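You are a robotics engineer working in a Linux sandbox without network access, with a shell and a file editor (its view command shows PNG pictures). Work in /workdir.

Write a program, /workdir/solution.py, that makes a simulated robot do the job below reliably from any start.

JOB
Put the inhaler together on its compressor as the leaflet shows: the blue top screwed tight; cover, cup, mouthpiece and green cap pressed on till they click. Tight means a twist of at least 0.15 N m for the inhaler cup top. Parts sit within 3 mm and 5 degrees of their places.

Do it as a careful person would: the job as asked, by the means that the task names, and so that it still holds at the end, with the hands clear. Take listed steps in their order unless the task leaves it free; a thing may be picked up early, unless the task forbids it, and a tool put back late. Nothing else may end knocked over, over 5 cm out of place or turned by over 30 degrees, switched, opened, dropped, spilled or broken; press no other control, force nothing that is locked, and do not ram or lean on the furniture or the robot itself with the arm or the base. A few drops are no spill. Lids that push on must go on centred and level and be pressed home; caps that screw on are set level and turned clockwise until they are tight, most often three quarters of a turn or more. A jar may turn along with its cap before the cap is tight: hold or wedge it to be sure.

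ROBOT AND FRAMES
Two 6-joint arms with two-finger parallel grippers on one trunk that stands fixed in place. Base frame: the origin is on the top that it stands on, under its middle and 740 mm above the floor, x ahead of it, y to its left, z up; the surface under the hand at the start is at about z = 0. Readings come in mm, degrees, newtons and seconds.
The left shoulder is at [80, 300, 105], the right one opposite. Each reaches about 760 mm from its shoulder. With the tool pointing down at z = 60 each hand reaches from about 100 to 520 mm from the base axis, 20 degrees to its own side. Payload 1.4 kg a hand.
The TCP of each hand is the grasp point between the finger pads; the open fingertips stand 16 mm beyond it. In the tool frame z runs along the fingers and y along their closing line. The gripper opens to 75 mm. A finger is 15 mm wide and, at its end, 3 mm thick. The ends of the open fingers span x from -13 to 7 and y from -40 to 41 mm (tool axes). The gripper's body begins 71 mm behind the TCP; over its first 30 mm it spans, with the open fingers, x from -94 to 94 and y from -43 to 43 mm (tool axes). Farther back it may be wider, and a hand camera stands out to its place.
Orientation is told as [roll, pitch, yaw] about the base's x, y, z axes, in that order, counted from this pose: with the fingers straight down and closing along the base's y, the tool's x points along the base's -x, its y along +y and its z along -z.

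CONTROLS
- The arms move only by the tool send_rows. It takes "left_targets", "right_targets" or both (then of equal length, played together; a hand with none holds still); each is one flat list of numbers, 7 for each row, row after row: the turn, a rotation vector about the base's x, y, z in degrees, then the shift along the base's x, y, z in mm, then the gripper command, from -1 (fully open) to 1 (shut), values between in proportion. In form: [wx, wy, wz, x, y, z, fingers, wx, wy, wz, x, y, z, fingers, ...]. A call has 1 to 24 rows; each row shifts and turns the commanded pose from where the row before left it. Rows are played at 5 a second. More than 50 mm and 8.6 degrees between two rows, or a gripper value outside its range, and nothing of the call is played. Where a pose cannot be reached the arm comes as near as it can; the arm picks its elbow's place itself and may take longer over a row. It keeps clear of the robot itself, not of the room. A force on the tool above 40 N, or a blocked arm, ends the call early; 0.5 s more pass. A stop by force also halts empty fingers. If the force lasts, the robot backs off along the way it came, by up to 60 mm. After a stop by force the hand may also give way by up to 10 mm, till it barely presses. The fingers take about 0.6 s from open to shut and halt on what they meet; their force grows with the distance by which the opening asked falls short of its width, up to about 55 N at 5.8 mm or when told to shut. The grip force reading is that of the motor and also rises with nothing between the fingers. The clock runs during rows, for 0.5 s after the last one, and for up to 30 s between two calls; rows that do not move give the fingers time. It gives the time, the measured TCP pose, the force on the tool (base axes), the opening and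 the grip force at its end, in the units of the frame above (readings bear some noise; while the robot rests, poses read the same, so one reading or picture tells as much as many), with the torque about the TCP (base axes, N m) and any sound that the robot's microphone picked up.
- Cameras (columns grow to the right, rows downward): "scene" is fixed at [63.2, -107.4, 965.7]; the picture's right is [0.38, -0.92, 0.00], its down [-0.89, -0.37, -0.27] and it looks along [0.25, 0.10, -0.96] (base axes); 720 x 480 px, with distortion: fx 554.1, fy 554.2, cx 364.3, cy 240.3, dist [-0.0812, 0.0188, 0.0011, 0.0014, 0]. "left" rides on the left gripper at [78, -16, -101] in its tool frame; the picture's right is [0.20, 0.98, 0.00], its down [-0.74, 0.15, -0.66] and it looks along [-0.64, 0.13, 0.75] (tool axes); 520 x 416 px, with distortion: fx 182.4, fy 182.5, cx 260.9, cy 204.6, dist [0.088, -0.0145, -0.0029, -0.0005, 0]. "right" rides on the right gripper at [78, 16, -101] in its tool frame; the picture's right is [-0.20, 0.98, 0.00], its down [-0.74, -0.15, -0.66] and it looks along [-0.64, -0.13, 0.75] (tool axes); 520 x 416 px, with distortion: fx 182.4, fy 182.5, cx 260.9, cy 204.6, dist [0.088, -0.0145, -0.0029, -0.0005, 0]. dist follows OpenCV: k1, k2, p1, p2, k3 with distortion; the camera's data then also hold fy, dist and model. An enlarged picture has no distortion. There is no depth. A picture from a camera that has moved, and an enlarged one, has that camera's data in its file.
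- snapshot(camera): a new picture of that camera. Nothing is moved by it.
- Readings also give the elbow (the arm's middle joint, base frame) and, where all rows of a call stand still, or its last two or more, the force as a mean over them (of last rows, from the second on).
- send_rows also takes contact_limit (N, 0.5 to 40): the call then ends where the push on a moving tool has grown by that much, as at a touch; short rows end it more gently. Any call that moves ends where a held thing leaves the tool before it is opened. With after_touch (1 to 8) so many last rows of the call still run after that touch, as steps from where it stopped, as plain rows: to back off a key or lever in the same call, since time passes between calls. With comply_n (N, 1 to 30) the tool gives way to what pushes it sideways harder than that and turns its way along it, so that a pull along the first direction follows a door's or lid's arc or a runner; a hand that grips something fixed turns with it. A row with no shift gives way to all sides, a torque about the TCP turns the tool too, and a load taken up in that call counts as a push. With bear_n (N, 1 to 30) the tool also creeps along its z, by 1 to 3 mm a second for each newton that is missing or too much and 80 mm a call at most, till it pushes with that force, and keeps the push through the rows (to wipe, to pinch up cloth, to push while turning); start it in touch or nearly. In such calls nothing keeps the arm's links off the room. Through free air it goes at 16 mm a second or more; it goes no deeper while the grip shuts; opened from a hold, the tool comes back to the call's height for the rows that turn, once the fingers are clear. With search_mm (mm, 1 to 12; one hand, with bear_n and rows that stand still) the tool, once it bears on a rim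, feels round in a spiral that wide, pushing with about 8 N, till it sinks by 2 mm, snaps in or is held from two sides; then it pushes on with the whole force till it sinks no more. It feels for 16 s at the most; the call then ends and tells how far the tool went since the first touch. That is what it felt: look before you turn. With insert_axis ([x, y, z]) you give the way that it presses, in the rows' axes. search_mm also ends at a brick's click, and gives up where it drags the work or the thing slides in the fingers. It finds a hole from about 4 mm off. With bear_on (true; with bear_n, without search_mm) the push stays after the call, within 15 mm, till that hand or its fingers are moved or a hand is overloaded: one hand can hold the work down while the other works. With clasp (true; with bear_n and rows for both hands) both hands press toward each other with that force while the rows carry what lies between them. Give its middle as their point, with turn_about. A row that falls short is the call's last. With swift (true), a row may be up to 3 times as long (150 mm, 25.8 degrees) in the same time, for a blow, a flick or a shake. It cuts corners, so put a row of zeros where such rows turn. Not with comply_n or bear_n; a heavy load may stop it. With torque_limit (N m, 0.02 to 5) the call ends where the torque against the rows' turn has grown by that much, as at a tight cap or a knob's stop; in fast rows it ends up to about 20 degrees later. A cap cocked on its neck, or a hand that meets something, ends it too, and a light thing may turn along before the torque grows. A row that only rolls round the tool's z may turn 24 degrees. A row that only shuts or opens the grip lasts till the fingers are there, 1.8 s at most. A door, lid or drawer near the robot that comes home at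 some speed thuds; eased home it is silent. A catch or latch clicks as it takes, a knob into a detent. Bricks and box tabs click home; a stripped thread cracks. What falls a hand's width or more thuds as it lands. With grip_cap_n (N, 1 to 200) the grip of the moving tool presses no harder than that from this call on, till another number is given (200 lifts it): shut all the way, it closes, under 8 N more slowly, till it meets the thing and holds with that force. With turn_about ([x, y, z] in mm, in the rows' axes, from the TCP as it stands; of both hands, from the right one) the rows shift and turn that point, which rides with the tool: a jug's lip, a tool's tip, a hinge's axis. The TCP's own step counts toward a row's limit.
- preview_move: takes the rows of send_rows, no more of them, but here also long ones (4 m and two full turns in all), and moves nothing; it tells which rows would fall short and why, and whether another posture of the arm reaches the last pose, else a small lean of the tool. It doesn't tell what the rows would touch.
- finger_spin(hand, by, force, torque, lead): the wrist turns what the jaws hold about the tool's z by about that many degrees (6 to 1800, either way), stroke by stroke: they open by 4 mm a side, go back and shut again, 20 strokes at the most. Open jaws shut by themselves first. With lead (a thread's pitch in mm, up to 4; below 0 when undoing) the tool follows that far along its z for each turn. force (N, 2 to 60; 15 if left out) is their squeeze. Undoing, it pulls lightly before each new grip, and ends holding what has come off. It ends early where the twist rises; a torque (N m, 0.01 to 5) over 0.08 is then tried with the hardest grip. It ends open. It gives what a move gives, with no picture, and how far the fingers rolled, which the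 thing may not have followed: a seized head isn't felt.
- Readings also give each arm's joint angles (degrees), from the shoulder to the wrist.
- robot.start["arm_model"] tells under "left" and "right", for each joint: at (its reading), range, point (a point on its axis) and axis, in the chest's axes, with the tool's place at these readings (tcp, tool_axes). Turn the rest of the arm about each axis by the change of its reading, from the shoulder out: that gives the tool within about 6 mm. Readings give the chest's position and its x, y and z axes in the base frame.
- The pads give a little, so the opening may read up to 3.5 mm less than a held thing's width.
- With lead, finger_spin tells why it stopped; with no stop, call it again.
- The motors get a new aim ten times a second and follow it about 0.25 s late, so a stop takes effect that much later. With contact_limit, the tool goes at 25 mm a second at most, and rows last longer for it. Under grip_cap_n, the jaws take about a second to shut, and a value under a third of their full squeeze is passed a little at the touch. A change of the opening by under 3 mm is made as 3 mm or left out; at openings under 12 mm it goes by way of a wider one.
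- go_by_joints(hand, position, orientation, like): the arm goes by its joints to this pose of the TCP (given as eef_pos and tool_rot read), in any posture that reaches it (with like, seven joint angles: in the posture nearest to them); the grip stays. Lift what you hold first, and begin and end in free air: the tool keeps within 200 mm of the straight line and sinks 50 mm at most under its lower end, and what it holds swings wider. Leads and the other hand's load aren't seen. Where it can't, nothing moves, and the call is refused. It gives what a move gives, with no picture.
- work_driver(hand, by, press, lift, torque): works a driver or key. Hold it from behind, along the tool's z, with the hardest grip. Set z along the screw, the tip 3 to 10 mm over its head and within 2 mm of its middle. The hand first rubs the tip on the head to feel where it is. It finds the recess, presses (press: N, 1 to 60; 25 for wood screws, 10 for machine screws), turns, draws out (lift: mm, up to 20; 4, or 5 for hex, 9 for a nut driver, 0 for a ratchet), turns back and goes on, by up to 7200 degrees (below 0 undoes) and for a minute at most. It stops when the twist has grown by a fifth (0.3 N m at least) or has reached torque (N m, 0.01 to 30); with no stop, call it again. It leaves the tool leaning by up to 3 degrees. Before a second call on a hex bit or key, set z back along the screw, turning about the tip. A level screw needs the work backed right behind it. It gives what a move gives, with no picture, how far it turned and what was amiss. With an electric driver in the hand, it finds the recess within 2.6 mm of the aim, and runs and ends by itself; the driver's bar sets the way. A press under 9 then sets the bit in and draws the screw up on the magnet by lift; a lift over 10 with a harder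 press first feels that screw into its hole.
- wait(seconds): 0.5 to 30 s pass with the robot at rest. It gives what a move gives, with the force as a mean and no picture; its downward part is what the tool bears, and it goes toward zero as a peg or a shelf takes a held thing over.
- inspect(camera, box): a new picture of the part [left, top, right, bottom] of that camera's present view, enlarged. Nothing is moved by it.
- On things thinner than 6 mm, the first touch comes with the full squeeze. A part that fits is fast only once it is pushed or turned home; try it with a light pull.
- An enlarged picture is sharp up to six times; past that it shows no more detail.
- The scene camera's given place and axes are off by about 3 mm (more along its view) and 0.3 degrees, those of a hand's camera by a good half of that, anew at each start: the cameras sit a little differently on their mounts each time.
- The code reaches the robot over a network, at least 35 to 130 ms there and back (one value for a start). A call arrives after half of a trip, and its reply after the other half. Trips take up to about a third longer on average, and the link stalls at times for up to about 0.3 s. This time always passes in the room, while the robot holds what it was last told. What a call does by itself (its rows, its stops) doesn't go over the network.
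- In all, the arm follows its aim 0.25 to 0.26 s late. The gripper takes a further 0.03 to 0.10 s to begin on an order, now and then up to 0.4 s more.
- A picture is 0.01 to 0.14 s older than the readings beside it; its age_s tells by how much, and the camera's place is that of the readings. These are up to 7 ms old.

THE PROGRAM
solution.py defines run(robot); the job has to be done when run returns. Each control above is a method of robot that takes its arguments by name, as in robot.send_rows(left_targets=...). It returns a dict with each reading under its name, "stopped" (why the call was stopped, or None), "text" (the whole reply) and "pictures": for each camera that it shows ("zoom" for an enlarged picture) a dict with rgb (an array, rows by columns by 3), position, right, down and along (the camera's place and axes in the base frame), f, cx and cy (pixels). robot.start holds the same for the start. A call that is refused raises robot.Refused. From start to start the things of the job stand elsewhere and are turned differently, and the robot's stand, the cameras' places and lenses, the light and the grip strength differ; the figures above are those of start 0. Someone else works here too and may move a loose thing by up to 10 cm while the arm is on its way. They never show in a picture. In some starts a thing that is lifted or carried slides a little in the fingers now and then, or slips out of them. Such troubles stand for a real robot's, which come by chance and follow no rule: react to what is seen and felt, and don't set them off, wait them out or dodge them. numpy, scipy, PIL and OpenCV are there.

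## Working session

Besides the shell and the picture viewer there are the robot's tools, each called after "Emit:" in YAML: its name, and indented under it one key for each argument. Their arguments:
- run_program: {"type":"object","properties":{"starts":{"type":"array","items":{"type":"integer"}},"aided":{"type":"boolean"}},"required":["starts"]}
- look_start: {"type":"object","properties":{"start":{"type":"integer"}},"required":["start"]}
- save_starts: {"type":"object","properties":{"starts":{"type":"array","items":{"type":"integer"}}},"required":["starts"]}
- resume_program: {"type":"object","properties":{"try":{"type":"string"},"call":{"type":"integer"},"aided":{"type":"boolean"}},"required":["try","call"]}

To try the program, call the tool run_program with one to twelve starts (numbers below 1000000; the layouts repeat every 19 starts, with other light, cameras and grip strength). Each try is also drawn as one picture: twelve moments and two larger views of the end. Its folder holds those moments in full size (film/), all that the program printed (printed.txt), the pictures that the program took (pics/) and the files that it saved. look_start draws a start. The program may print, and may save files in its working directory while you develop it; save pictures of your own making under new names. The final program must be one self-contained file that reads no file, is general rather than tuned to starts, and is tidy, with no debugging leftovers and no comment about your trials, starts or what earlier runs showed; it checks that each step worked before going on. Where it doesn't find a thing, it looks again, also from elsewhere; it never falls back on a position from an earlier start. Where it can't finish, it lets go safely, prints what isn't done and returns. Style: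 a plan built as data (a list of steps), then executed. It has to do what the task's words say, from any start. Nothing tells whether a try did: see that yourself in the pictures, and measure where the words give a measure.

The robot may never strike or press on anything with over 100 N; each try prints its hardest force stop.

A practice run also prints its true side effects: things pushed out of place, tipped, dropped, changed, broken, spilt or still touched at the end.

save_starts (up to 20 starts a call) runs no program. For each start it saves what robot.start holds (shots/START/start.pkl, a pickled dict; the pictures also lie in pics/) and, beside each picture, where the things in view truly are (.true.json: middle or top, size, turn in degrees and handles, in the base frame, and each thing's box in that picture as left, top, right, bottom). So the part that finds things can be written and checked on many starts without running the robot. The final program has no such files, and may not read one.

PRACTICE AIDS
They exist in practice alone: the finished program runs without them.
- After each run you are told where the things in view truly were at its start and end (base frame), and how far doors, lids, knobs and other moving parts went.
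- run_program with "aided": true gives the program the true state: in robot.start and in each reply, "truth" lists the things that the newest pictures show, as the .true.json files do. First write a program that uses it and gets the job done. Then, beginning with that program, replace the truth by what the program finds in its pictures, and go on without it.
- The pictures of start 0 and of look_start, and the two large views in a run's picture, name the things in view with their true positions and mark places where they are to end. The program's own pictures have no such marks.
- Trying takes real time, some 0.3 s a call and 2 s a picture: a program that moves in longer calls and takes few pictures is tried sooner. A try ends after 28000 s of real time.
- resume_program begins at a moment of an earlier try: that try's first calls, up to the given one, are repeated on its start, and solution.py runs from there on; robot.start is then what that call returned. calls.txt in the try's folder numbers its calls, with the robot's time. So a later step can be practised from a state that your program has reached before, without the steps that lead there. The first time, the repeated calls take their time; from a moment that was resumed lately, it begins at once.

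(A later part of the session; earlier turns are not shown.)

```bash
cd /workdir && cat src/find.py src/models.py
```

```text
# ---------------------------------------------------------------- finding things

CELL = 2.5
TABLE_GRID = np.stack(np.meshgrid(np.arange(40.0, 620.0, CELL), np.arange(-540.0, 540.0, CELL), indexing="ij"), -1)


def from_above(view, z, things=()):
    """The picture's colours laid out on the table's grid at a height, and where it shows that grid."""
    points = np.dstack([TABLE_GRID, np.full(TABLE_GRID.shape[:2], z)])
    coarse = points[::2, ::2]
    seen = view.sees(coarse.reshape(-1, 3), things, 3.0).reshape(coarse.shape[:2])
    return view.sample(view.project(points)), np.kron(seen, np.ones((2, 2), np.float32))


def peaks(score, count, apart):
    """Value, row and column of the highest places of a map."""
    score, found = score.astype(np.float32), []
    for _ in range(count):
        _, value, _, (column, row) = cv2.minMaxLoc(score)
        found.append((value, row, column))
        cv2.circle(score, (column, row), apart, -1e9, -1)
    return found


def best_places(layers, stencil, reach, yaws, count=1):
    """Level poses where maps agree best with a stencil, which gives each map's weights at points of its own frame."""
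    n = int(reach / CELL)
    offsets = np.stack(np.meshgrid(*[np.arange(-n, n + 1) * CELL] * 2, indexing="ij"), -1)
    found = []
    for yaw in yaws:
        weights = stencil(*np.moveaxis(offsets @ spin(2, yaw)[:2, :2], -1, 0))
        score = sum(cv2.filter2D(np.float32(layer), -1, np.float32(w), borderType=cv2.BORDER_CONSTANT)
                    for layer, w in zip(layers, weights))
        for value, i, j in peaks(score, min(count, 2), 16):
            found.append((value, pose(spin(2, yaw), (*TABLE_GRID[i, j], 0))))
    best = []
    for _, T in sorted(found, key=lambda f: -f[0]):
        if len(best) < count and all(np.any(np.greater(gap(T, B), (25, 25))) for B in best):
            best.append(T)
    return best


def within(x, y, half):
    return (np.abs(x) < half[0]) & (np.abs(y) < half[1])


def share(mask):
    return mask / mask.sum()


def levelled(T):
    return pose(spin(2, bearing(T[:3, 0])), T[:3, 3] * (1, 1, 0))


def find_board(view):
    """The board's pose and the move that brings the view into agreement with its being level, or None."""
    colours, seen = from_above(view, BOARD_TOP)
    mat = (likeness(colours, MAT * (1, 1, 1.4, 1.4)) - 0.4) * seen
    T, = best_places([mat], lambda x, y: [2.0 * within(x, y, MAT_HALF) - within(x, y, MAT_HALF + 25)], 330,
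                     np.arange(-110, -69, 2.0))
    rough = 1.0 if view.eye[2] > 400 else 3.0
    result = fit([(view, SHAPES["board"], T, 1.0)], motions_of(np.eye(3) * 4 * rough, np.diag([0.3, 0.3, 0.8]) * rough),
                 T[:3, 3], searches=3)
    if result.support < 0.45 or result.count < 50:
        return None
    found = result.move @ T
    return levelled(found), levelled(found) @ inv(found)


def compressor_guesses(view, world):
    """Where a white box with a pale blue disc may stand on the board: white at all its heights, and not so around."""
    def stencil(x, y):
        body, disc = within(x, y, (76, 46)), np.hypot(x - SPIGOT, y) < 21
        rim = within(x, y, (104, 74)) & ~within(x, y, (88, 58))
        return [share(body) - 0.7 * share(rim), 0.5 * share(disc) - 0.5 * share((np.hypot(x - SPIGOT, y) < 36) & ~disc),
                share(body)]

    levels = [from_above(view, z) for z in (18.0, 45.0, DECK)]
    white = np.min([likeness(colours, WHITE) * seen + 0.35 * (1 - seen) for colours, seen in levels], 0)
    colours, seen = levels[-1]
    on_board = world.inside_board(np.dstack([TABLE_GRID, 0 * seen])) > -30
    return best_places([white, likeness(colours, PALE_BLUE) * seen, on_board], stencil, 130, range(0, 360, 8), 6)


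def assembly_items(views, world, T):
    """What to fit for the compressor at T with the parts that are on it."""
    members = [("compressor", T, 1.0)] + [(name, T @ PARTS[name].seat, 0.2 if SHAPES[name].clear else 0.6)
                                          for name in world.fitted if name not in ("filter", "cone")]
    return [(view, SHAPES[name], P, weight) for view in views for name, P, weight in members]


def find_leaflet(view, world):
    """The pose of the leaflet's lower edge: where the table's colour gives way to white behind the board."""
    colours, seen = from_above(view, 1.0, world.things(skip=("board", "leaflet")))
    behind = apply(inv(world.places["board"]), np.dstack([TABLE_GRID, 0 * seen]))[..., 1] - BOARD_HALF[1]
    white = (likeness(colours, WHITE) - 0.4) * seen * (behind > 4)
    return best_places([white], lambda x, y: [np.sign(y) * within(x, y, (210, 20))], 225, np.arange(-104, -75, 1.5))[0]


def part_spots(view, world, name, height=20.0, count=5):
    """Places on the table, or on the compressor, that look most like a part: round blobs of its colour and size."""
    part = PARTS[name]
    colours, seen = from_above(view, height, world.things(skip=("board", "peg", name)))
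    if height > DECK:
        seen *= world.room(np.dstack([TABLE_GRID, 0 * seen + DECK - 3]), skip=(name,)) < 8
    size = 0.8 * part.bands[0][0] / CELL
    alike = cv2.GaussianBlur(np.float32(likeness(colours, part.shape.colour) * seen), (0, 0), size)
    xx, xy, yy = (cv2.Sobel(alike, -1, 2 - n, n) * size ** 2 / 4 for n in range(3))
    roundness = -(xx + yy) / 2 - np.hypot((xx - yy) / 2, xy)
    return [np.array([*TABLE_GRID[i, j], height]) for value, i, j in peaks(roundness, count, 16) if value > 0.05]


def silhouette(view, shape, T, scale, size):
    mask = np.zeros(size, np.uint8)
    for piece in shape.pieces:
        outline = cv2.convexHull(np.float32((view.project(apply(T, piece)) + 0.5) * scale - 0.5))
        cv2.fillConvexPoly(mask, np.rint(outline * 8).astype(np.int32), 1, shift=3)
    return mask


def fit_resting(view, world, name, T, loose=2.0):
    """Fit a part that lies on the table or the board. Across the board's edge it may lean."""
    part = PARTS[name]
    middle = apply(T, part.shape.centre)
    inside = world.inside_board(apply(T, part.points))
    astride = inside.min() < 2 and inside.max() > -2 or middle[2] > DECK
    upright = abs(T[2, 2]) > 0.7
    turns = list(np.eye(3)[:2] * (7.0 if astride else 0.7))
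    if not (upright and part.round):
        turns += [UP * 2.5 * loose] + ([] if part.round or upright else [T[:3, 2] * 3.0])
    motions = motions_of(np.diag([loose, loose, 2.5 if astride else 1.0]), turns)
    return fit([(view, part.shape, T, 1.0)], motions, middle, world.things(skip=(name,)))


Sighting = namedtuple("Sighting", "T score")


def recognise(view, world, name, spot, guesses=(), reach=30.0):
    """Try a part near a spot in all the ways it can rest; the best of them, with a score from 0 to 1."""
    part = PARTS[name]
    scale = min(1.0, np.linalg.norm(spot - view.eye) / view.f[0] / 0.9)
    alike = cv2.resize(np.float32(likeness(view.features, part.shape.colour)), None, fx=scale, fy=scale,
                       interpolation=cv2.INTER_AREA)
    pixels = (np.indices(alike.shape)[::-1].reshape(2, -1).T + 0.5) / scale - 0.5
    on_level = view.on_level(pixels, spot[2])
    seen = view.sees(on_level, world.things(skip=(name, "board", "peg"))).reshape(alike.shape)
    alike = np.where(seen, alike, np.float32(0.3))
    allowed = (np.linalg.norm(on_level - spot, axis=1) < reach).reshape(alike.shape)

    def stencil(T):
        inner = silhouette(view, part.shape, T, scale, alike.shape)
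        band = cv2.dilate(inner, np.ones((9, 9), np.uint8)) - inner
        return np.float32(inner / max(inner.sum(), 1) - 0.7 * band / max(band.sum(), 1))

    starts = [(T, 1.0) for T in guesses]
    for R, height, likely in part.rests:
        tries = []
        for yaw in range(0, 360, 360 if part.round and abs(R[2, 2]) > 0.99 else 12):
            T = pose(spin(2, yaw) @ R, UP * (height + world.level(spot)))
            T = shifted(T, (spot - apply(T, part.shape.centre)) * (1, 1, 0))
            middle = apply(T, part.shape.centre)
            weights = stencil(T)
            anchor = np.rint((view.project(middle) + 0.5) * scale - 0.5).astype(int)
            x, y, w, h = cv2.boundingRect(np.uint8(weights != 0))
            if not (x <= anchor[0] < x + w and y <= anchor[1] < y + h):
                continue
            score = cv2.filter2D(alike, -1, weights[y:y + h, x:x + w], anchor=tuple((anchor - (x, y)).tolist()))
            value, row, column = peaks(np.where(allowed, score, -1), 1, 1)[0]
            uv = view.project(middle) + ((column, row) - anchor) / scale
            lift = world.level(view.on_level(uv, middle[2])) - world.level(spot)
            tries.append((value, shifted(T, view.on_level(uv, middle[2] + lift) - middle)))
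        kept = []
        for _, T in sorted(tries, key=lambda t: -t[0]):
            if len(kept) < (4 if part.shape.clear else 2) and all(gap(T, K)[1] > 30 for K in kept):
                kept.append(T)
        starts += [(T, likely) for T in kept]
        if kept and R[2, 2] > 0.99 and abs(world.inside_board(kept[0][:3, 3])) < part.shape.radius:
            leaning = np.cross(UP, world.off_board(spot)) * 16
            starts.append((turned(kept[0], leaning, apply(kept[0], part.shape.centre)), likely))
    best = Sighting(None, 0.0)
    for T, likely in starts:
        result = fit_resting(view, world, name, T)
        T = result.move @ T
        points = apply(T, part.points)
        shown = view.sees(points, world.things(skip=(name, "board", "peg"))).mean()
        score = 0.7 * result.support + 0.4 * np.sum(alike * stencil(T)) - 0.08 * (1 - likely)
        score *= min(1.0, 0.3 + shown)
        if score > best.score:
            best = Sighting(T, score)
    return best


# ---------------------------------------------------------------- the things of the job (mm)

MAT, WHITE = np.array([-0.23, -0.34, 0.1, 0.12]), np.array([0.0, 0.0, 0.104, 0.143])
PALE_BLUE = np.array([-0.13, -0.16, 0.07, 0.08])
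BOARD_TOP, DECK, SOCKET, SPIGOT = 8.0, 75.6, -45.8, 39.9
BOARD_HALF, MAT_HALF = np.array([265.0, 135.0]), np.array([260.0, 130.0])
PITCH = 3.0
SEATED = 2.8  # a part that is seen no higher over its seat is down
PEG = np.array([161.0, 65.0, 0.0])


def corners(*spans):
    return np.array(list(itertools.product(*spans)), float)


def board_shape():
    (x, y), z = MAT_HALF, BOARD_TOP
    lines = [line for s in (1, -1) for line in (((12 - x, s * y, z), (x - 12, s * y, z), (0, s, 0), BRIGHTER_OUT),
                                                ((s * x, 12 - y, z), (s * x, y - 12, z), (s, 0, 0), BRIGHTER_OUT))]
    return Group([Hull(corners(*np.outer(BOARD_HALF, (-1, 1)), (0, z - 0.3))), Print(lines, spacing=2.0)])


def compressor_shape():
    body = Block((-84.8, -54.8, 10.8), (84.8, 54.8, DECK), 9.0)
    spigot = Lathe([(0, -1, -1), (3.8, -1, -1), (3.8, 0), (3.8, 11.2, 0), (2.0, 13.1, 0), (0, 13.1)])
    socket = Lathe([(0, -1, -1), (15, -1, -1), (15, 0), (15, 9.3), (14, 10.6), (11, 10.6), (10, 9.3), (10, 0), (0, 0)])
    disc = Print(circles=[(np.array([SPIGOT, 0, DECK]), 21.9, CREASE)])
    return Group([body, disc, (spigot, pose(p=(SPIGOT, 0, DECK))), (socket, pose(p=(SOCKET, 0, DECK)))])


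def mouthpiece_shape(colour):
    body = Lathe([(0, 16), (11.4, 16, -1), (11.4, 0), (14.45, 0), (14.45, 38), (11, 38), (11, 45.7), (8.3, 45.7),
                  (8.3, 20, -1), (0, 20)])
    spout = Lathe([(0, 9, -1), (9.05, 9, -1), (9.05, 13, 0), (9, 24.8, 0), (7.05, 40.6, 0), (7.05, 48.5), (7.9, 48.5),
                   (7.9, 51.5), (5.9, 51.5), (5.9, 30, -1), (0, 30)])
    placing = pose(axes(spin(1, -18.0)[:, 0], (0, 1, 0)) @ np.diag([1.3, 1, 1]), (0, 0, 22.5))
    return Group([body, (spout, placing)], colour)


def hand_shape(width):
    """The fingers and the gripper's body, in the tool's frame."""
    sections = ((-5, 6, 16, 2.5), (-19, 7, 0, 5), (-36, 7, -20, 10), (-72, 7, -48, 30), (-95, 7, -56, 30))
    fingers = [Hull([(x, s * (width / 2 + t), z) for back, front, z, thick in pair for x in (back, front)
                     for t in (0, thick)]) for s in (1, -1) for pair in (sections[:3], sections[2:])]
    body = [Hull(corners((-95, 11), (-70, 70), (-54, -90))), Hull(corners((-75, -12), (-32, 32), (-90, -190)))]
    return Group(fingers + body)


def hand_balls(hand):
    """Spheres that fill the shut fingers, the gripper's body and its camera: middle, radius, finger (1, -1 or 0)."""
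    rows = ((14.5, 1.5, (5.5, 0.5, -4.5)), (9, 2, (5, -3, -10)), (2, 2.8, (4.5, -5, -14.5)), (-7, 3.7, (3.5, -9, -21)),
            (-18, 5.5, (1.5, -14, -29)), (-31, 9, (-1, -21, -40)), (-46, 14, (-5, -32, -58)), (-57, 15, (-83,)))
    balls = [(x, s * r, z, r, s) for z, r, xs in rows for x in xs for s in (1, -1)]
    balls += [(x, y, -74, 19, 0) for x in (-5, -42, -79) for y in (-33, 0, 33)]
    balls += [(-44, 0, z, 33, 0) for z in (-105, -135, -165)]
    balls += [(x, -SIDE[hand] * x / 5, -112, 11, 0) for x in (5, 25, 45, 65)] + [(88, -SIDE[hand] * 17, -105, 20, 0)]
    return np.array(balls, float)


HAND_BALLS = {hand: hand_balls(hand) for hand in SIDE}
FINGERTIPS = 30  # so many of the spheres come first
LINK_BALLS = np.array([np.r_[np.eye(6)[k] * (1 - s) + np.eye(6)[k + 1] * s, radius]
                       for k, radius, count in ((1, 46, 6), (2, 46, 6), (3, 40, 2)) for s in np.arange(count) / count])


def hand_middles(hand, T, width):
    """Where the hand's spheres lie, for one or many tool poses and openings."""
    balls = HAND_BALLS[hand]
    local = balls[:, :3] + np.multiply.outer(np.divide(width, 2), np.outer(balls[:, 4], (0, 1, 0)))
    return local @ np.swapaxes(T[..., :3, :3], -1, -2) + T[..., None, :3, 3]


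class Part:
    """A loose part: its shape, where the fingers can hold it and how it sits on the compressor.

    bands: (radius, from, to) of its straight walls; seat: its pose on the compressor; squeeze: the grip (N);
    rests: (turn, height, likelihood) of its ways to lie. Heights over the seat: clear, of what stands there;
    sink, of the rim that takes it; rise, of where it rests before it is pressed or screwed home.
    holes: (radius, height) of a ring of ten holes; looks holds the shape with that ring at a few turns.
    """

    def __init__(self, shape, bands, seat, sink, squeeze, rests, clicks=False, play=14.0, length=0.0, stroke=0,
                 rise=1.0, clear=0.0, holes=None):
        self.shape, self.bands, self.seat, self.sink, self.squeeze = shape, bands, seat, sink, squeeze
        self.round, self.clicks, self.play = isinstance(shape, Lathe), clicks, play
        self.length, self.stroke, self.rise, self.clear = length, stroke, rise, max(clear, sink)
        self.flips = [np.eye(4)] + [pose(spin(1, 180), UP * length)] * (self.round and length > 0)
        self.points = np.unique(np.vstack(shape.pieces).round(1), axis=0)
        self.rests = [(R, -(self.points @ R[2]).min(), likely) for R, likely in rests]
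        self.looks = [Group([shape, ring_of_holes(*holes, a)], shape.colour) for a in (0, 12, 24)] if holes else [shape]


def ring_of_holes(radius, height, first):
    middles = [heading(a) * radius + UP * height for a in range(first, 360, 36)]
    return Print(circles=[(middle, 1.1, BRIGHTER_OUT) for middle in middles], steep=0.33)


def on_deck(x, height, yaw=0.0):
    return pose(spin(2, yaw), (x, 0, DECK + height))


def rests_of(steady, *others):
    return [(spin(1, tilt), 1.0 if tilt in steady else 0.0) for tilt in (*steady, *others)]


PARTS = {
    "filter": Part(
        Lathe([(0, 0), (8.2, 0), (9.3, 1.3), (9.3, 20.7), (8.2, 22), (0, 22)], np.array([0.08, 0.53, 0.1, 0.17])),
        bands=[(9.3, 1.5, 20.5)], seat=on_deck(SOCKET, 0), sink=10.0, squeeze=8.0, rests=rests_of((0, 90)),
        length=22.0),
    "cover": Part(
        Lathe([(0, 23), (15.5, 23, -1), (15.5, 0), (18.5, 0), (18.5, 22.7), (16.5, 25.9), (0, 25.9)],
              np.array([-0.035, -0.055, 0.07, 0.1])),
        bands=[(18.5, 0, 22.5)], seat=on_deck(SOCKET, 0), sink=10.0, squeeze=25.0, rests=rests_of((0,), 90, 180),
        clicks=True, clear=22.0),
    "cup": Part(
        Lathe([(0, 0), (16.7, 0), (18.9, 2), (18.9, 38), (17.2, 38, 0), (17.2, 47, 0), (16.5, 48), (15.5, 48),
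               (15.5, 15, -1), (0, 15)], np.array([-0.07, -0.08, 0.11, 0.17]), clear=True),
        bands=[(18.9, 2, 38)], seat=on_deck(SPIGOT, 0), sink=13.0, squeeze=25.0, rests=rests_of((0, 90), 180),
        clicks=True, play=22.0),
    "cone": Part(
        Lathe([(0, 0), (12.7, 0), (12.7, 1, 0), (7.6, 8.2), (7.45, 21, 0), (6, 28.3, 0), (6, 44.7), (5.1, 46), (0, 46)],
              np.array([0.58, 0.87, 0.25, 0.3])),
        bands=[(6.0, 29, 44.5)], seat=on_deck(SPIGOT, 16.4), sink=32.0, squeeze=12.0, rests=rests_of((0,), 98.5)),
    "top": Part(
        Lathe([(0, 12), (18.5, 12, -1), (18.5, 0), (21.8, 0), (21.8, 14), (14.4, 22), (14.4, 26), (11.35, 26),
               (11.35, 40.4), (10.3, 42.1), (8.8, 42.1), (8.8, 20, -1), (0, 20)], np.array([-0.62, -0.64, 0.27, 0.24])),
        bands=[(21.8, 0, 14), (11.35, 26, 40.4)], seat=on_deck(SPIGOT, 39.4), sink=9.5, squeeze=25.0,
        rests=rests_of((0,), 90, 110.5, 180), stroke=75, rise=9.0, clear=23.0),
    "mouthpiece": Part(
        mouthpiece_shape(np.array([0.01, 0.02, 0.08, 0.12])),
        bands=[(14.45, 0, 38), (11.0, 38, 45.7)], seat=on_deck(SPIGOT, 65.4, -90), sink=16.0, squeeze=25.0,
        rests=[(spin(1, 90) @ spin(2, s * 85.3), 1.0) for s in (1, -1)] + rests_of((), 0, 41),
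        clicks=True, play=10.0, length=45.7, rise=7.0),
    "cap": Part(
        Lathe([(0, 10), (11.3, 10, -1), (11.3, 0), (14.4, 0), (14.4, 10.8), (13.1, 13.2), (0, 13.2)],
              np.array([-0.7, 0.07, 0.3, 0.22])),
        bands=[(14.4, 0, 10.8)], seat=on_deck(SPIGOT, 103.4), sink=8.0, squeeze=25.0, rests=rests_of((0,), 90, 180),
        clicks=True, holes=(7.37, 13.2)),
}
SHAPES = {
    "board": board_shape(),
    "peg": Lathe([(0, 8, -1), (10, 8, -1), (10, 21, -1), (0, 21)]),
    "plates": Group([Hull(corners((20, 100), (200 * s, 400 * s), (0, 10))) for s in (1, -1)]),
    "compressor": compressor_shape(),
    "leaflet": Hull([(x, y, z) for x in (-230, 230) for y, z in ((-2, 0), (120, 268), (195, 0), (195, 268))]),
    **{name: part.shape for name, part in PARTS.items()},
}


class World:
    """Where the things are believed to be. Parts on their seats follow the compressor.

    handled counts how often each part was taken, cramped how often there was no way to; shunned lists the tool poses
    at which the present step went wrong, ghosts the sightings that have led nowhere.
    """

    def __init__(self):
        self.places, self.doubted, self.fitted = {"plates": np.eye(4)}, set(), []
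        self.handled, self.cramped, self.shunned, self.ghosts = Counter(), Counter(), [], []

    def put(self, name, T):
        if name in PARTS:
            points = apply(T, PARTS[name].points)
            T = shifted(T, UP * max(0.0, np.max(BOARD_TOP * (self.inside_board(points) > 3) - points[:, 2]) - 0.7))
        if name == "compressor":
            for part in filter(self.on_seat, PARTS):
                self.places[part] = T @ inv(self.places[name]) @ self.places[part]
                self.doubted |= {part} - set(self.fitted)
        if name == "board":
            self.places["peg"] = T @ pose(p=PEG)
        self.places[name] = T
        self.doubted.discard(name)

    def forget(self, name):
        if name in self.places:
            self.ghosts.append((name, self.places.pop(name)))

    def mistrust(self, name, T):
        """By how much less a sighting counts where earlier ones were given up."""
        return 0.05 * sum(gap(T, P)[0] < 30 for other, P in self.ghosts if other == name)

    def seat(self, name):
        return self.places["compressor"] @ PARTS[name].seat

    def on_seat(self, name):
        """Whether a part was last seen on its seat, however high and however turned."""
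        if name not in self.places or "compressor" not in self.places:
            return False
        x, y, z = apply(inv(self.seat(name)), self.places[name][:3, 3])
        return math.hypot(x, y) < 6 and -6 < z < PARTS[name].sink + 4

    def stands(self, name, high):
        """Whether a part was last seen upright on its seat, and no higher than this."""
        if not self.on_seat(name):
            return False
        off = inv(self.seat(name)) @ self.places[name]
        return math.hypot(*off[:2, 3]) < 3 and off[2, 3] < high and angle(off[:3, 2], UP) < 7

    def yaw_left(self, name, T):
        """By how much a part at pose T has yet to turn clockwise."""
        return 0.0 if PARTS[name].round else wrap(bearing(T[:3, 0]) - bearing(self.seat(name)[:3, 0]))

    def is_home(self, name):
        return self.stands(name, SEATED) and abs(self.yaw_left(name, self.places[name])) < 4

    def righted(self, name):
        """Where a part is. One that stands on its seat is upright and centred, whatever the picture says."""
        T = self.places[name]
        if not self.stands(name, PARTS[name].sink + 3):
            return T
        seat = self.seat(name)[:3, 3]
        return pose(levelled(T)[:3, :3], seat + UP * max(0.0, T[2, 3] - seat[2]))

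    def things(self, skip=()):
        return [(SHAPES[name], T) for name, T in self.places.items() if name not in skip]

    def inside_board(self, point):
        """How far a point lies within the board's outline."""
        return (BOARD_HALF - np.abs(apply(inv(self.places["board"]), point)[..., :2])).min(-1)

    def off_board(self, point):
        """The way from a point out over the board's nearest edge."""
        local = apply(inv(self.places["board"]), point)[:2]
        k = np.argmin(BOARD_HALF - np.abs(local))
        return self.places["board"][:3, k] * np.sign(local[k])

    def level(self, point):
        """The height of what lies under a point."""
        return DECK if point[2] > DECK else BOARD_TOP * np.clip(0.75 + self.inside_board(point) / 20.0, 0, 1)

    def room(self, points, skip=()):
        """Distance from each point to the table and the things on it."""
        room = points[..., 2].copy()
        for shape, T in self.things(skip):
            near = np.sum((points - apply(T, shape.centre)) ** 2, -1) < (shape.radius + 65.0) ** 2
            room[near] = np.minimum(room[near], shape.depth(apply(inv(T), points[near])))
        return room
```

```bash
cd /workdir && cat src/arm.py src/geo.py; cat tools/off.py
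```

```text
# ---------------------------------------------------------------- the arms

class Setback(Exception):
    """A move or a step did not go as planned."""


MISHAPS = (Setback, ArithmeticError, LookupError, ValueError, cv2.error)  # a senseless picture may upset the sums, too


class Rig:
    """The robot with its latest readings, and the clicks heard from the part that is being fitted."""

    def __init__(self, robot):
        self.robot, self.readings, self.clicks = robot, dict(robot.start), 0
        self.arms = {hand: Arm(self, hand) for hand in SIDE}

    def call(self, control, **arguments):
        try:
            reply = getattr(self.robot, control)(**arguments)
        except self.robot.Refused as refusal:
            raise Setback(f"{control} was refused: {refusal}") from refusal
        self.readings.update(reply)
        for hand, arm in self.arms.items():
            if f"{hand}_eef_pos" in reply:
                arm.update()
        heard = str(reply.get("heard"))
        self.clicks = max(0, self.clicks + ("snap" in heard or "click" in heard) - ("pop" in heard))
        return reply

    def picture(self, camera, box=None):
        if box is None:
            reply = self.call("snapshot", camera=camera)
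        else:
            reply = self.call("inspect", camera=camera, box=[float(b) for b in box])
        return next(iter(reply["pictures"].values()))


class Arm:
    """One arm. It is aimed past its goal by the slack that friction leaves in each joint.

    error holds what pictures have taught about it: an offset for each joint's reading and a shift.
    """

    def __init__(self, rig, hand):
        self.rig, self.hand = rig, hand
        self.update()
        self.aim, self.width, self.held = self.q, 75.0, None
        self.slack, self.droop = np.array([0.38, 0.7, 0.85, 0.85, 0.5, 0.5]), np.array([0, 0.1, 0.1, 0.1, 0, 0])
        self.error, self.doubt = np.zeros(9), np.diag([1.0, 0.7, 0.9, 2.0, 2.3, 2.8, 4.0, 4.0, 2.0]) ** 2

    def read(self, name):
        return self.rig.readings[f"{self.hand}_{name}"]

    def update(self):
        turning = Rotation.from_euler("xyz", self.read("tool_rot"), degrees=True).as_matrix()
        self.told = pose(turning @ TOOL_DOWN, self.read("eef_pos"))

    @property
    def q(self):
        return joints_for(self.hand, self.told)

    @property
    def tool(self):
        return self.tool_at(self.q)

    def tool_at(self, q):
        return shifted(chain(self.hand, q + self.error[:6])[0], self.error[6:])

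    def joints_at(self, T):
        return joints_for(self.hand, shifted(T, -self.error[6:])) - self.error[:6]

    def take_aim(self):
        """Make the commanded pose known again, after the start or a stop."""
        q = np.clip(self.q, JOINT_LOW, JOINT_HIGH)
        T = chain(self.hand, q)[0]
        angles = angles_of(T[:3, :3] @ TOOL_DOWN)
        with contextlib.suppress(Setback):
            self.rig.call("go_by_joints", hand=self.hand, position=T[:3, 3].tolist(), orientation=angles)
            self.aim = q

    def play(self, aims, last_width=None, **options):
        """Send the joints' aims, one row each, or more where the step is too long for one."""
        aims = np.vstack([self.aim, np.clip(aims, JOINT_LOW, JOINT_HIGH)])
        rows = []
        for a, b in zip(aims, aims[1:]):
            far, wide = gap(*chain(self.hand, [a, b])[0])
            tools = chain(self.hand, np.linspace(a, b, 2 + int(max(far / 44.0, wide / 7.6))))[0]
            rows += [np.r_[turn_of(B[:3, :3] @ A[:3, :3].T), B[:3, 3] - A[:3, 3], 1.0 - self.width / 37.5]
                     for A, B in zip(tools, tools[1:])]
        if last_width is not None:
            self.width = last_width
            rows += [np.r_[np.zeros(6), 1.0 - last_width / 37.5]] * 2
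        for k in range(0, len(rows), 24):
            targets = {f"{self.hand}_targets": np.ravel(rows[k:k + 24]).tolist()}
            reply = self.rig.call("send_rows", **targets, **options)
            if reply["stopped"] or "out of reach" in reply["text"]:
                self.take_aim()
                raise Setback(f"the {self.hand} arm stopped: {reply['stopped'] or 'out of reach'}")
        self.aim = aims[-1]

    def follow(self, corners, pace=1.0, lead=0.0, **options):
        """Go through joint postures, easing in and out."""
        path = np.vstack([self.q, corners])
        path = np.vstack([np.linspace(a, b, 6)[:-1] for a, b in zip(path, path[1:])] + [path[-1]])
        tools = chain(self.hand, path)[0]
        length = np.r_[0, np.cumsum([max(np.divide(gap(A, B), (26.0, 4.5))) + 1e-9 for A, B in zip(tools, tools[1:])])]
        s = np.linspace(0, 1, int(length[-1] / pace + 2 * math.sqrt(length[-1] / pace)) + 3)
        s = (s + s * s * (3 - 2 * s)) / 2
        goals = np.column_stack([np.interp(s * length[-1], length, joint) for joint in path.T])
        ways, stuck = [np.zeros(6)], goals[0]
        for goal in goals[1:]:
            moved = np.abs(goal - stuck) > 0.06
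            ways.append(np.where(moved, np.sign(goal - stuck), ways[-1]))
            stuck = np.where(moved, goal, stuck)
        leads = np.outer(np.minimum(4 * s, 1), np.broadcast_to(lead, 6))
        aims = goals + np.array(ways) * self.slack - self.droop + leads
        self.doubt = self.doubt + DRIFT * min(1.0, 0.015 + length[-1] / 16)
        self.play(np.vstack([aims[1:], aims[-1], aims[-1]]), **options)
        return ways[-1] * (np.abs(goals[-1] - goals[-3]) > 0.15)

    def go(self, corners, pace=1.0):
        """Follow a way through free air and learn the joints' slack from where they come to rest."""
        way = self.follow(corners, pace)
        goal = np.atleast_2d(corners)[-1]
        miss = self.q - goal
        if np.abs(miss).max() > 3.5 or gap(self.tool, self.tool_at(goal))[0] > 14:
            self.take_aim()
            raise Setback(f"the {self.hand} arm fell short")
        miss = np.clip(miss, -0.6, 0.6)
        self.slack, self.droop = self.slack - 0.1 * miss * way, self.droop + 0.1 * miss * np.abs(way)

    def line(self, *tools):
        """Joint postures along straight lines through these tool poses."""
        tools = [self.tool, *tools]
        way = self.joints_at(np.array([blend(A, B, s) for A, B in zip(tools, tools[1:]) for s in (1 / 3, 2 / 3, 1)]))
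        if joint_room(way).min() < -1.5:
            raise Setback(f"out of the {self.hand} arm's reach")
        return way

    def arc(self, first, axis, sweep):
        """Joint postures that turn a tool pose clockwise about an upright axis, as far as they are in reach."""
        turns = np.linspace(0, sweep, 2 + int(abs(sweep) / 7.6))
        way = self.joints_at(np.array([turned(first, -UP * a, axis) for a in turns]))
        return way[:1 + np.argmax(np.r_[joint_room(way[1:]) < 1, True])]

    def rates(self, point):
        """How far a point of the tool shifts for a degree of each joint."""
        return joint_rates(self.hand, self.q, apply(self.told, point))[:, :3]

    def trim(self, point, goal, within):
        """Bring a point of the tool to a goal with short pulses, stronger ones for a joint that sticks."""
        share, weights, boost = np.array([0, 0.6, 0.35, 1, 1, 0]), np.array([1, 1, 0.15]), np.zeros(6)
        for _ in range(8):
            q, miss = self.q, goal - apply(self.tool, point)
            miss[2] *= abs(miss[2]) > 2.0
            if np.linalg.norm(miss) < within:
                break
            rates = self.rates(point) * weights
            shared = rates.T * share
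            step = share * (shared.T @ np.linalg.solve(shared @ shared.T + 0.01 * np.eye(3), miss * weights))
            step = step * (np.abs(step) * np.linalg.norm(rates, axis=1) > 0.22) / max(1.0, np.abs(step).max() / 1.2)
            way = np.sign(step)
            self.play(q + step - self.droop + np.outer([1.0, 1.0, 1.0, 0.3, 0.3], way * (self.slack + boost)))
            boost += np.clip(0.6 * (q + step - self.q) * way, -0.15, 0.2)

    def dip(self, point, depth):
        """Lower a point of the tool by the shoulder alone. Friction holds the other joints, so it keeps its line."""
        turning = np.linspace(0, depth / -self.rates(point)[1, 2], 7)[[0, 1, 2, 3, 4, 5, 6, 6, 6]]
        self.play(self.q - self.droop + np.outer(turning + self.slack[1], np.eye(6)[1]))

    def stir(self, point, sideways, down):
        """Urge a point of the tool round in a circle and then down (N), on top of the push that it has."""
        forces = [heading(a) * sideways for a in range(0, 361, 45)]
        forces += [-UP * down * s for s in (0, 0.5, 1, 1, 0.5, 0, 0)]
        leads = np.array([lead_for(self.hand, self.q, force, apply(self.told, point)) for force in forces])
        self.play(self.aim + leads + np.tanh(leads / 0.2) * self.slack)

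    def twist(self, axis):
        """The torque on the tool about an upright axis."""
        return (self.read("ft_torque") + np.cross(self.tool[:3, 3] - axis, self.read("contact_force")) / 1000)[2]

    def check_hold(self):
        """Make sure by the fingers' opening that the part is still between them."""
        held = self.held
        if not -4.5 < self.read("opening") - held.width < 2.5:
            self.held = None
            raise Setback(f"the {held.name} isn't in the hand")

    def fingers(self, width, force=None):
        """Open or shut the fingers and wait till they stand still."""
        self.play([self.q - self.droop], min(width, 75.0), **({} if force is None else {"grip_cap_n": force}))
        for _ in range(4 if force else 0):
            before = self.read("opening")
            self.play([self.aim])
            if abs(self.read("opening") - before) < 0.3:
                break


DRIFT = np.diag([0.25, 0.25, 0.3, 0.7, 0.9, 1.4, 1.5, 1.5, 1.5]) ** 2
PARKED = {hand: joints_for(hand, pose(tool_axes(70 * s, 10), (130, 490 * s, 150))) for hand, s in SIDE.items()}
import contextlib
import functools
import itertools
import math
from collections import Counter, namedtuple

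import cv2
import numpy as np
from scipy.sparse.csgraph import dijkstra
from scipy.spatial import ConvexHull
from scipy.spatial.transform import Rotation

UP = np.array([0.0, 0.0, 1.0])
TOOL_DOWN = np.diag([-1.0, 1.0, -1.0])
SIDE = {"left": 1.0, "right": -1.0}
OTHER = {"left": "right", "right": "left"}


# ---------------------------------------------------------------- geometry

def unit(v):
    v = np.asarray(v, float)
    return v / max(np.linalg.norm(v), 1e-12)


def turn(rotvec_deg):
    return cv2.Rodrigues(np.radians(np.asarray(rotvec_deg, float)))[0]


def turn_of(R):
    return np.degrees(Rotation.from_matrix(R).as_rotvec())


def angle(a, b):
    return math.degrees(math.atan2(np.linalg.norm(np.cross(a, b)), np.dot(a, b)))


def swing(a, b):
    """The least rotation that takes direction a to direction b."""
    return turn(unit(np.cross(a, b)) * angle(a, b))


def heading(deg):
    return np.array([math.cos(math.radians(deg)), math.sin(math.radians(deg)), 0.0])


def bearing(v):
    return math.degrees(math.atan2(v[1], v[0]))


def wrap(deg):
    return (deg + 180.0) % 360.0 - 180.0


def spin(axis, deg):
    """Rotations about the x, y or z axis (0, 1, 2) by one angle or an array of them."""
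    a = np.radians(deg)
    i, j = (axis + 1) % 3, (axis + 2) % 3
    R = np.zeros(np.shape(a) + (3, 3))
    R[..., axis, axis] = 1.0
    R[..., i, i] = R[..., j, j] = np.cos(a)
    R[..., j, i], R[..., i, j] = np.sin(a), -np.sin(a)
    return R


def angles_of(R):
    """Roll, pitch and yaw of a rotation."""
    roll = bearing((R[2, 2], R[2, 1]))
    R = R @ spin(0, -roll)
    return [roll, bearing((R[2, 2], -R[2, 0])), bearing((R[1, 1], -R[0, 1]))]


def pose(R=np.eye(3), p=(0, 0, 0)):
    T = np.zeros(np.broadcast_shapes(np.shape(R)[:-2], np.shape(p)[:-1]) + (4, 4))
    T[..., :3, :3], T[..., :3, 3], T[..., 3, 3] = R, p, 1.0
    return T


def inv(T):
    return pose(T[:3, :3].T, -T[:3, :3].T @ T[:3, 3])


def apply(T, points):
    return np.asarray(points, float) @ T[:3, :3].T + T[:3, 3]


def shifted(T, by):
    return pose(T[..., :3, :3], T[..., :3, 3] + by)


def turned(T, rotvec_deg, about):
    R = turn(rotvec_deg)
    return pose(R @ T[:3, :3], about + R @ (T[:3, 3] - about))


def backed(T, by):
    """The tool drawn back along its fingers."""
    return shifted(T, -by * T[..., :3, 2])


def gap(A, B):
    """Distance (mm) and angle (degrees) between two poses."""
    return np.linalg.norm(A[:3, 3] - B[:3, 3]), np.linalg.norm(turn_of(A[:3, :3] @ B[:3, :3].T))


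def blend(A, B, s):
    return pose(turn(turn_of(B[:3, :3] @ A[:3, :3].T) * s) @ A[:3, :3], A[:3, 3] + (B[:3, 3] - A[:3, 3]) * s)


def axes(z, x_hint):
    z = unit(z)
    x = unit(np.asarray(x_hint, float) - np.dot(x_hint, z) * z)
    return np.column_stack([x, np.cross(z, x), z])


def tool_axes(yaw, lean=0.0):
    """Fingers down with the camera behind them, seen along yaw; then leaning forward by lean."""
    return spin(2, yaw) @ spin(1, np.negative(lean)) @ TOOL_DOWN


def off_segment(points, a, b):
    """Distance of points from the straight piece between a and b."""
    d, span = points - a, b - a
    s = np.clip(np.sum(d * span, -1) / np.sum(span * span, -1), 0, 1)
    return np.linalg.norm(d - s[..., None] * span, axis=-1)


# ---------------------------------------------------------------- arm kinematics

FOOT = {hand: np.array([60.0, 300.0 * s, 105.0]) for hand, s in SIDE.items()}
UPPER_ARM, FOREARM, WRIST_LINK = 264.0, math.hypot(245.0, 60.0), 74.0
FOREARM_RISE = math.degrees(math.atan2(60.0, 245.0))
WRIST_IN_TOOL = np.array([-44.0, 0.0, -166.2])
JOINT_LOW = np.array([-148.0, -88.0, 25.0, -88.0, 15.0, -118.0])
JOINT_HIGH = np.array([148.0, 118.0, 175.0, 88.0, 165.0, 118.0])
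STIFFNESS = np.radians([80.0, 80.0, 80.0, 10.0, 10.0, 10.0])  # N m per degree


def chain(hand, q):
    """Tool pose, joint points and joint axes for six joint angles, or for an array of such."""
    s = SIDE[hand]
    q = np.moveaxis(np.asarray(q, float), -1, 0)
    plane = spin(2, -s * q[0])
    shoulder = FOOT[hand] + 20.0 * plane[..., 0]
    elbow = shoulder + UPPER_ARM * (plane @ spin(1, q[1]))[..., 2]
    knuckle = elbow + FOREARM * (plane @ spin(1, q[1] + q[2] - FOREARM_RISE))[..., 2]
    link = plane @ spin(1, q[1] + q[2] + q[3] - 180.0)
    wrist = knuckle - WRIST_LINK * link[..., 2]
    R = link @ spin(0, s * (q[4] - 90.0)) @ spin(2, s * q[5]) @ TOOL_DOWN
    across = plane[..., 1]
    points = np.stack([shoulder - 20.0 * plane[..., 0], shoulder, elbow, knuckle, wrist, wrist], -2)
    joint_axes = np.stack([-s * plane[..., 2], across, across, across, s * link[..., 0], -s * R[..., 2]], -2)
    return pose(R, wrist - R @ WRIST_IN_TOOL), points, joint_axes


def joints_for(hand, T):
    """Joint angles for tool poses, with the elbow up. A pose that is too far gives a stretched arm."""
    s = SIDE[hand]
    R = T[..., :3, :3]
    w = T[..., :3, 3] + R @ WRIST_IN_TOOL - FOOT[hand]
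    yaw = np.arctan2(w[..., 1], w[..., 0])
    R = spin(2, -np.degrees(yaw)) @ R
    lean = np.arctan2(R[..., 0, 2], -R[..., 2, 2])
    side = np.arcsin(np.clip(R[..., 1, 2], -1, 1))
    r = np.hypot(w[..., 0], w[..., 1]) - 20.0 - WRIST_LINK * np.sin(lean)
    h = w[..., 2] + WRIST_LINK * np.cos(lean)
    d = np.clip(np.hypot(r, h), 20.0, UPPER_ARM + FOREARM - 1e-6)
    q2 = np.arctan2(r, h) - np.arccos((UPPER_ARM ** 2 + d * d - FOREARM ** 2) / (2 * UPPER_ARM * d))
    q3 = math.radians(FOREARM_RISE) + np.arccos((d * d - UPPER_ARM ** 2 - FOREARM ** 2) / (2 * UPPER_ARM * FOREARM))
    ahead = np.cos(lean)[..., None] * R[..., 0, :] + np.sin(lean)[..., None] * R[..., 2, :]
    q6 = np.arctan2(-ahead[..., 1], -ahead[..., 0])
    return np.degrees(np.stack([-s * yaw, q2, q3, math.pi - lean - q2 - q3, math.pi / 2 + s * side, s * q6], -1))


def joint_room(q):
    """Degrees left to the nearest joint limit; below zero where q is out of reach."""
    return np.minimum(q - JOINT_LOW, JOINT_HIGH - q).min(-1)


def joint_rates(hand, q, point=None):
    """For each joint: how a point on the tool shifts (mm) and the tool turns (degrees) per degree."""
    T, points, joint_axes = chain(hand, q)
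    point = T[..., :3, 3] if point is None else point
    return np.concatenate([np.radians(np.cross(joint_axes, point[..., None, :] - points)), joint_axes], -1)


def lead_for(hand, q, force, point=None):
    """By how much the soft joints must be aimed past q to push with a force (N) at a point of the tool."""
    return np.degrees(joint_rates(hand, q, point)[..., :3]) @ force / 1000.0 / STIFFNESS
"""helpers: load solution.py (no debug) and saved pictures of runs"""
import json, pickle, os, glob, re, sys, numpy as np, cv2
src = ''.join(open(f'/workdir/src/{n}.py').read() for n in 'geo vision models arm find plan eyes job'.split())
exec(compile(src, 'sol', 'exec'))
np.set_printoptions(precision=2, suppress=True, linewidth=200)
def pic(D, n):
    j = json.load(open(f'{D}/pics/{n}.json')); j['rgb'] = cv2.imread(f'{D}/pics/{n}.png')[..., ::-1].copy(); return j
class Still:
    class Refused(Exception): pass
    def __init__(s, D, n=None):
        s.D, s.n = D, n; s.start = pickle.load(open('/workdir/shots/12/start.pkl', 'rb'))
        s.start['pictures'] = {c: pic(D, '000_' + c) for c in ('scene', 'left', 'right')}
    def snapshot(s, camera): return {'pictures': {camera: pic(s.D, s.n)}}
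def parked_job(D, n):
    job = Job(Still(D, n))
    for arm in job.arms: arm.told = chain(arm.hand, job.parkings(arm)[0])[0]
    wide = job.eyes.view('scene'); found = find_board(wide); job.world.put('board', found[0]); job.eyes.lenses['scene'].T = wide.T = found[1] @ wide.T; job.eyes.balance('scene', wide)
    places = pickle.load(open(f'{D}/world.pkl', 'rb')); job.world.places.update(places)
    return job, wide
```

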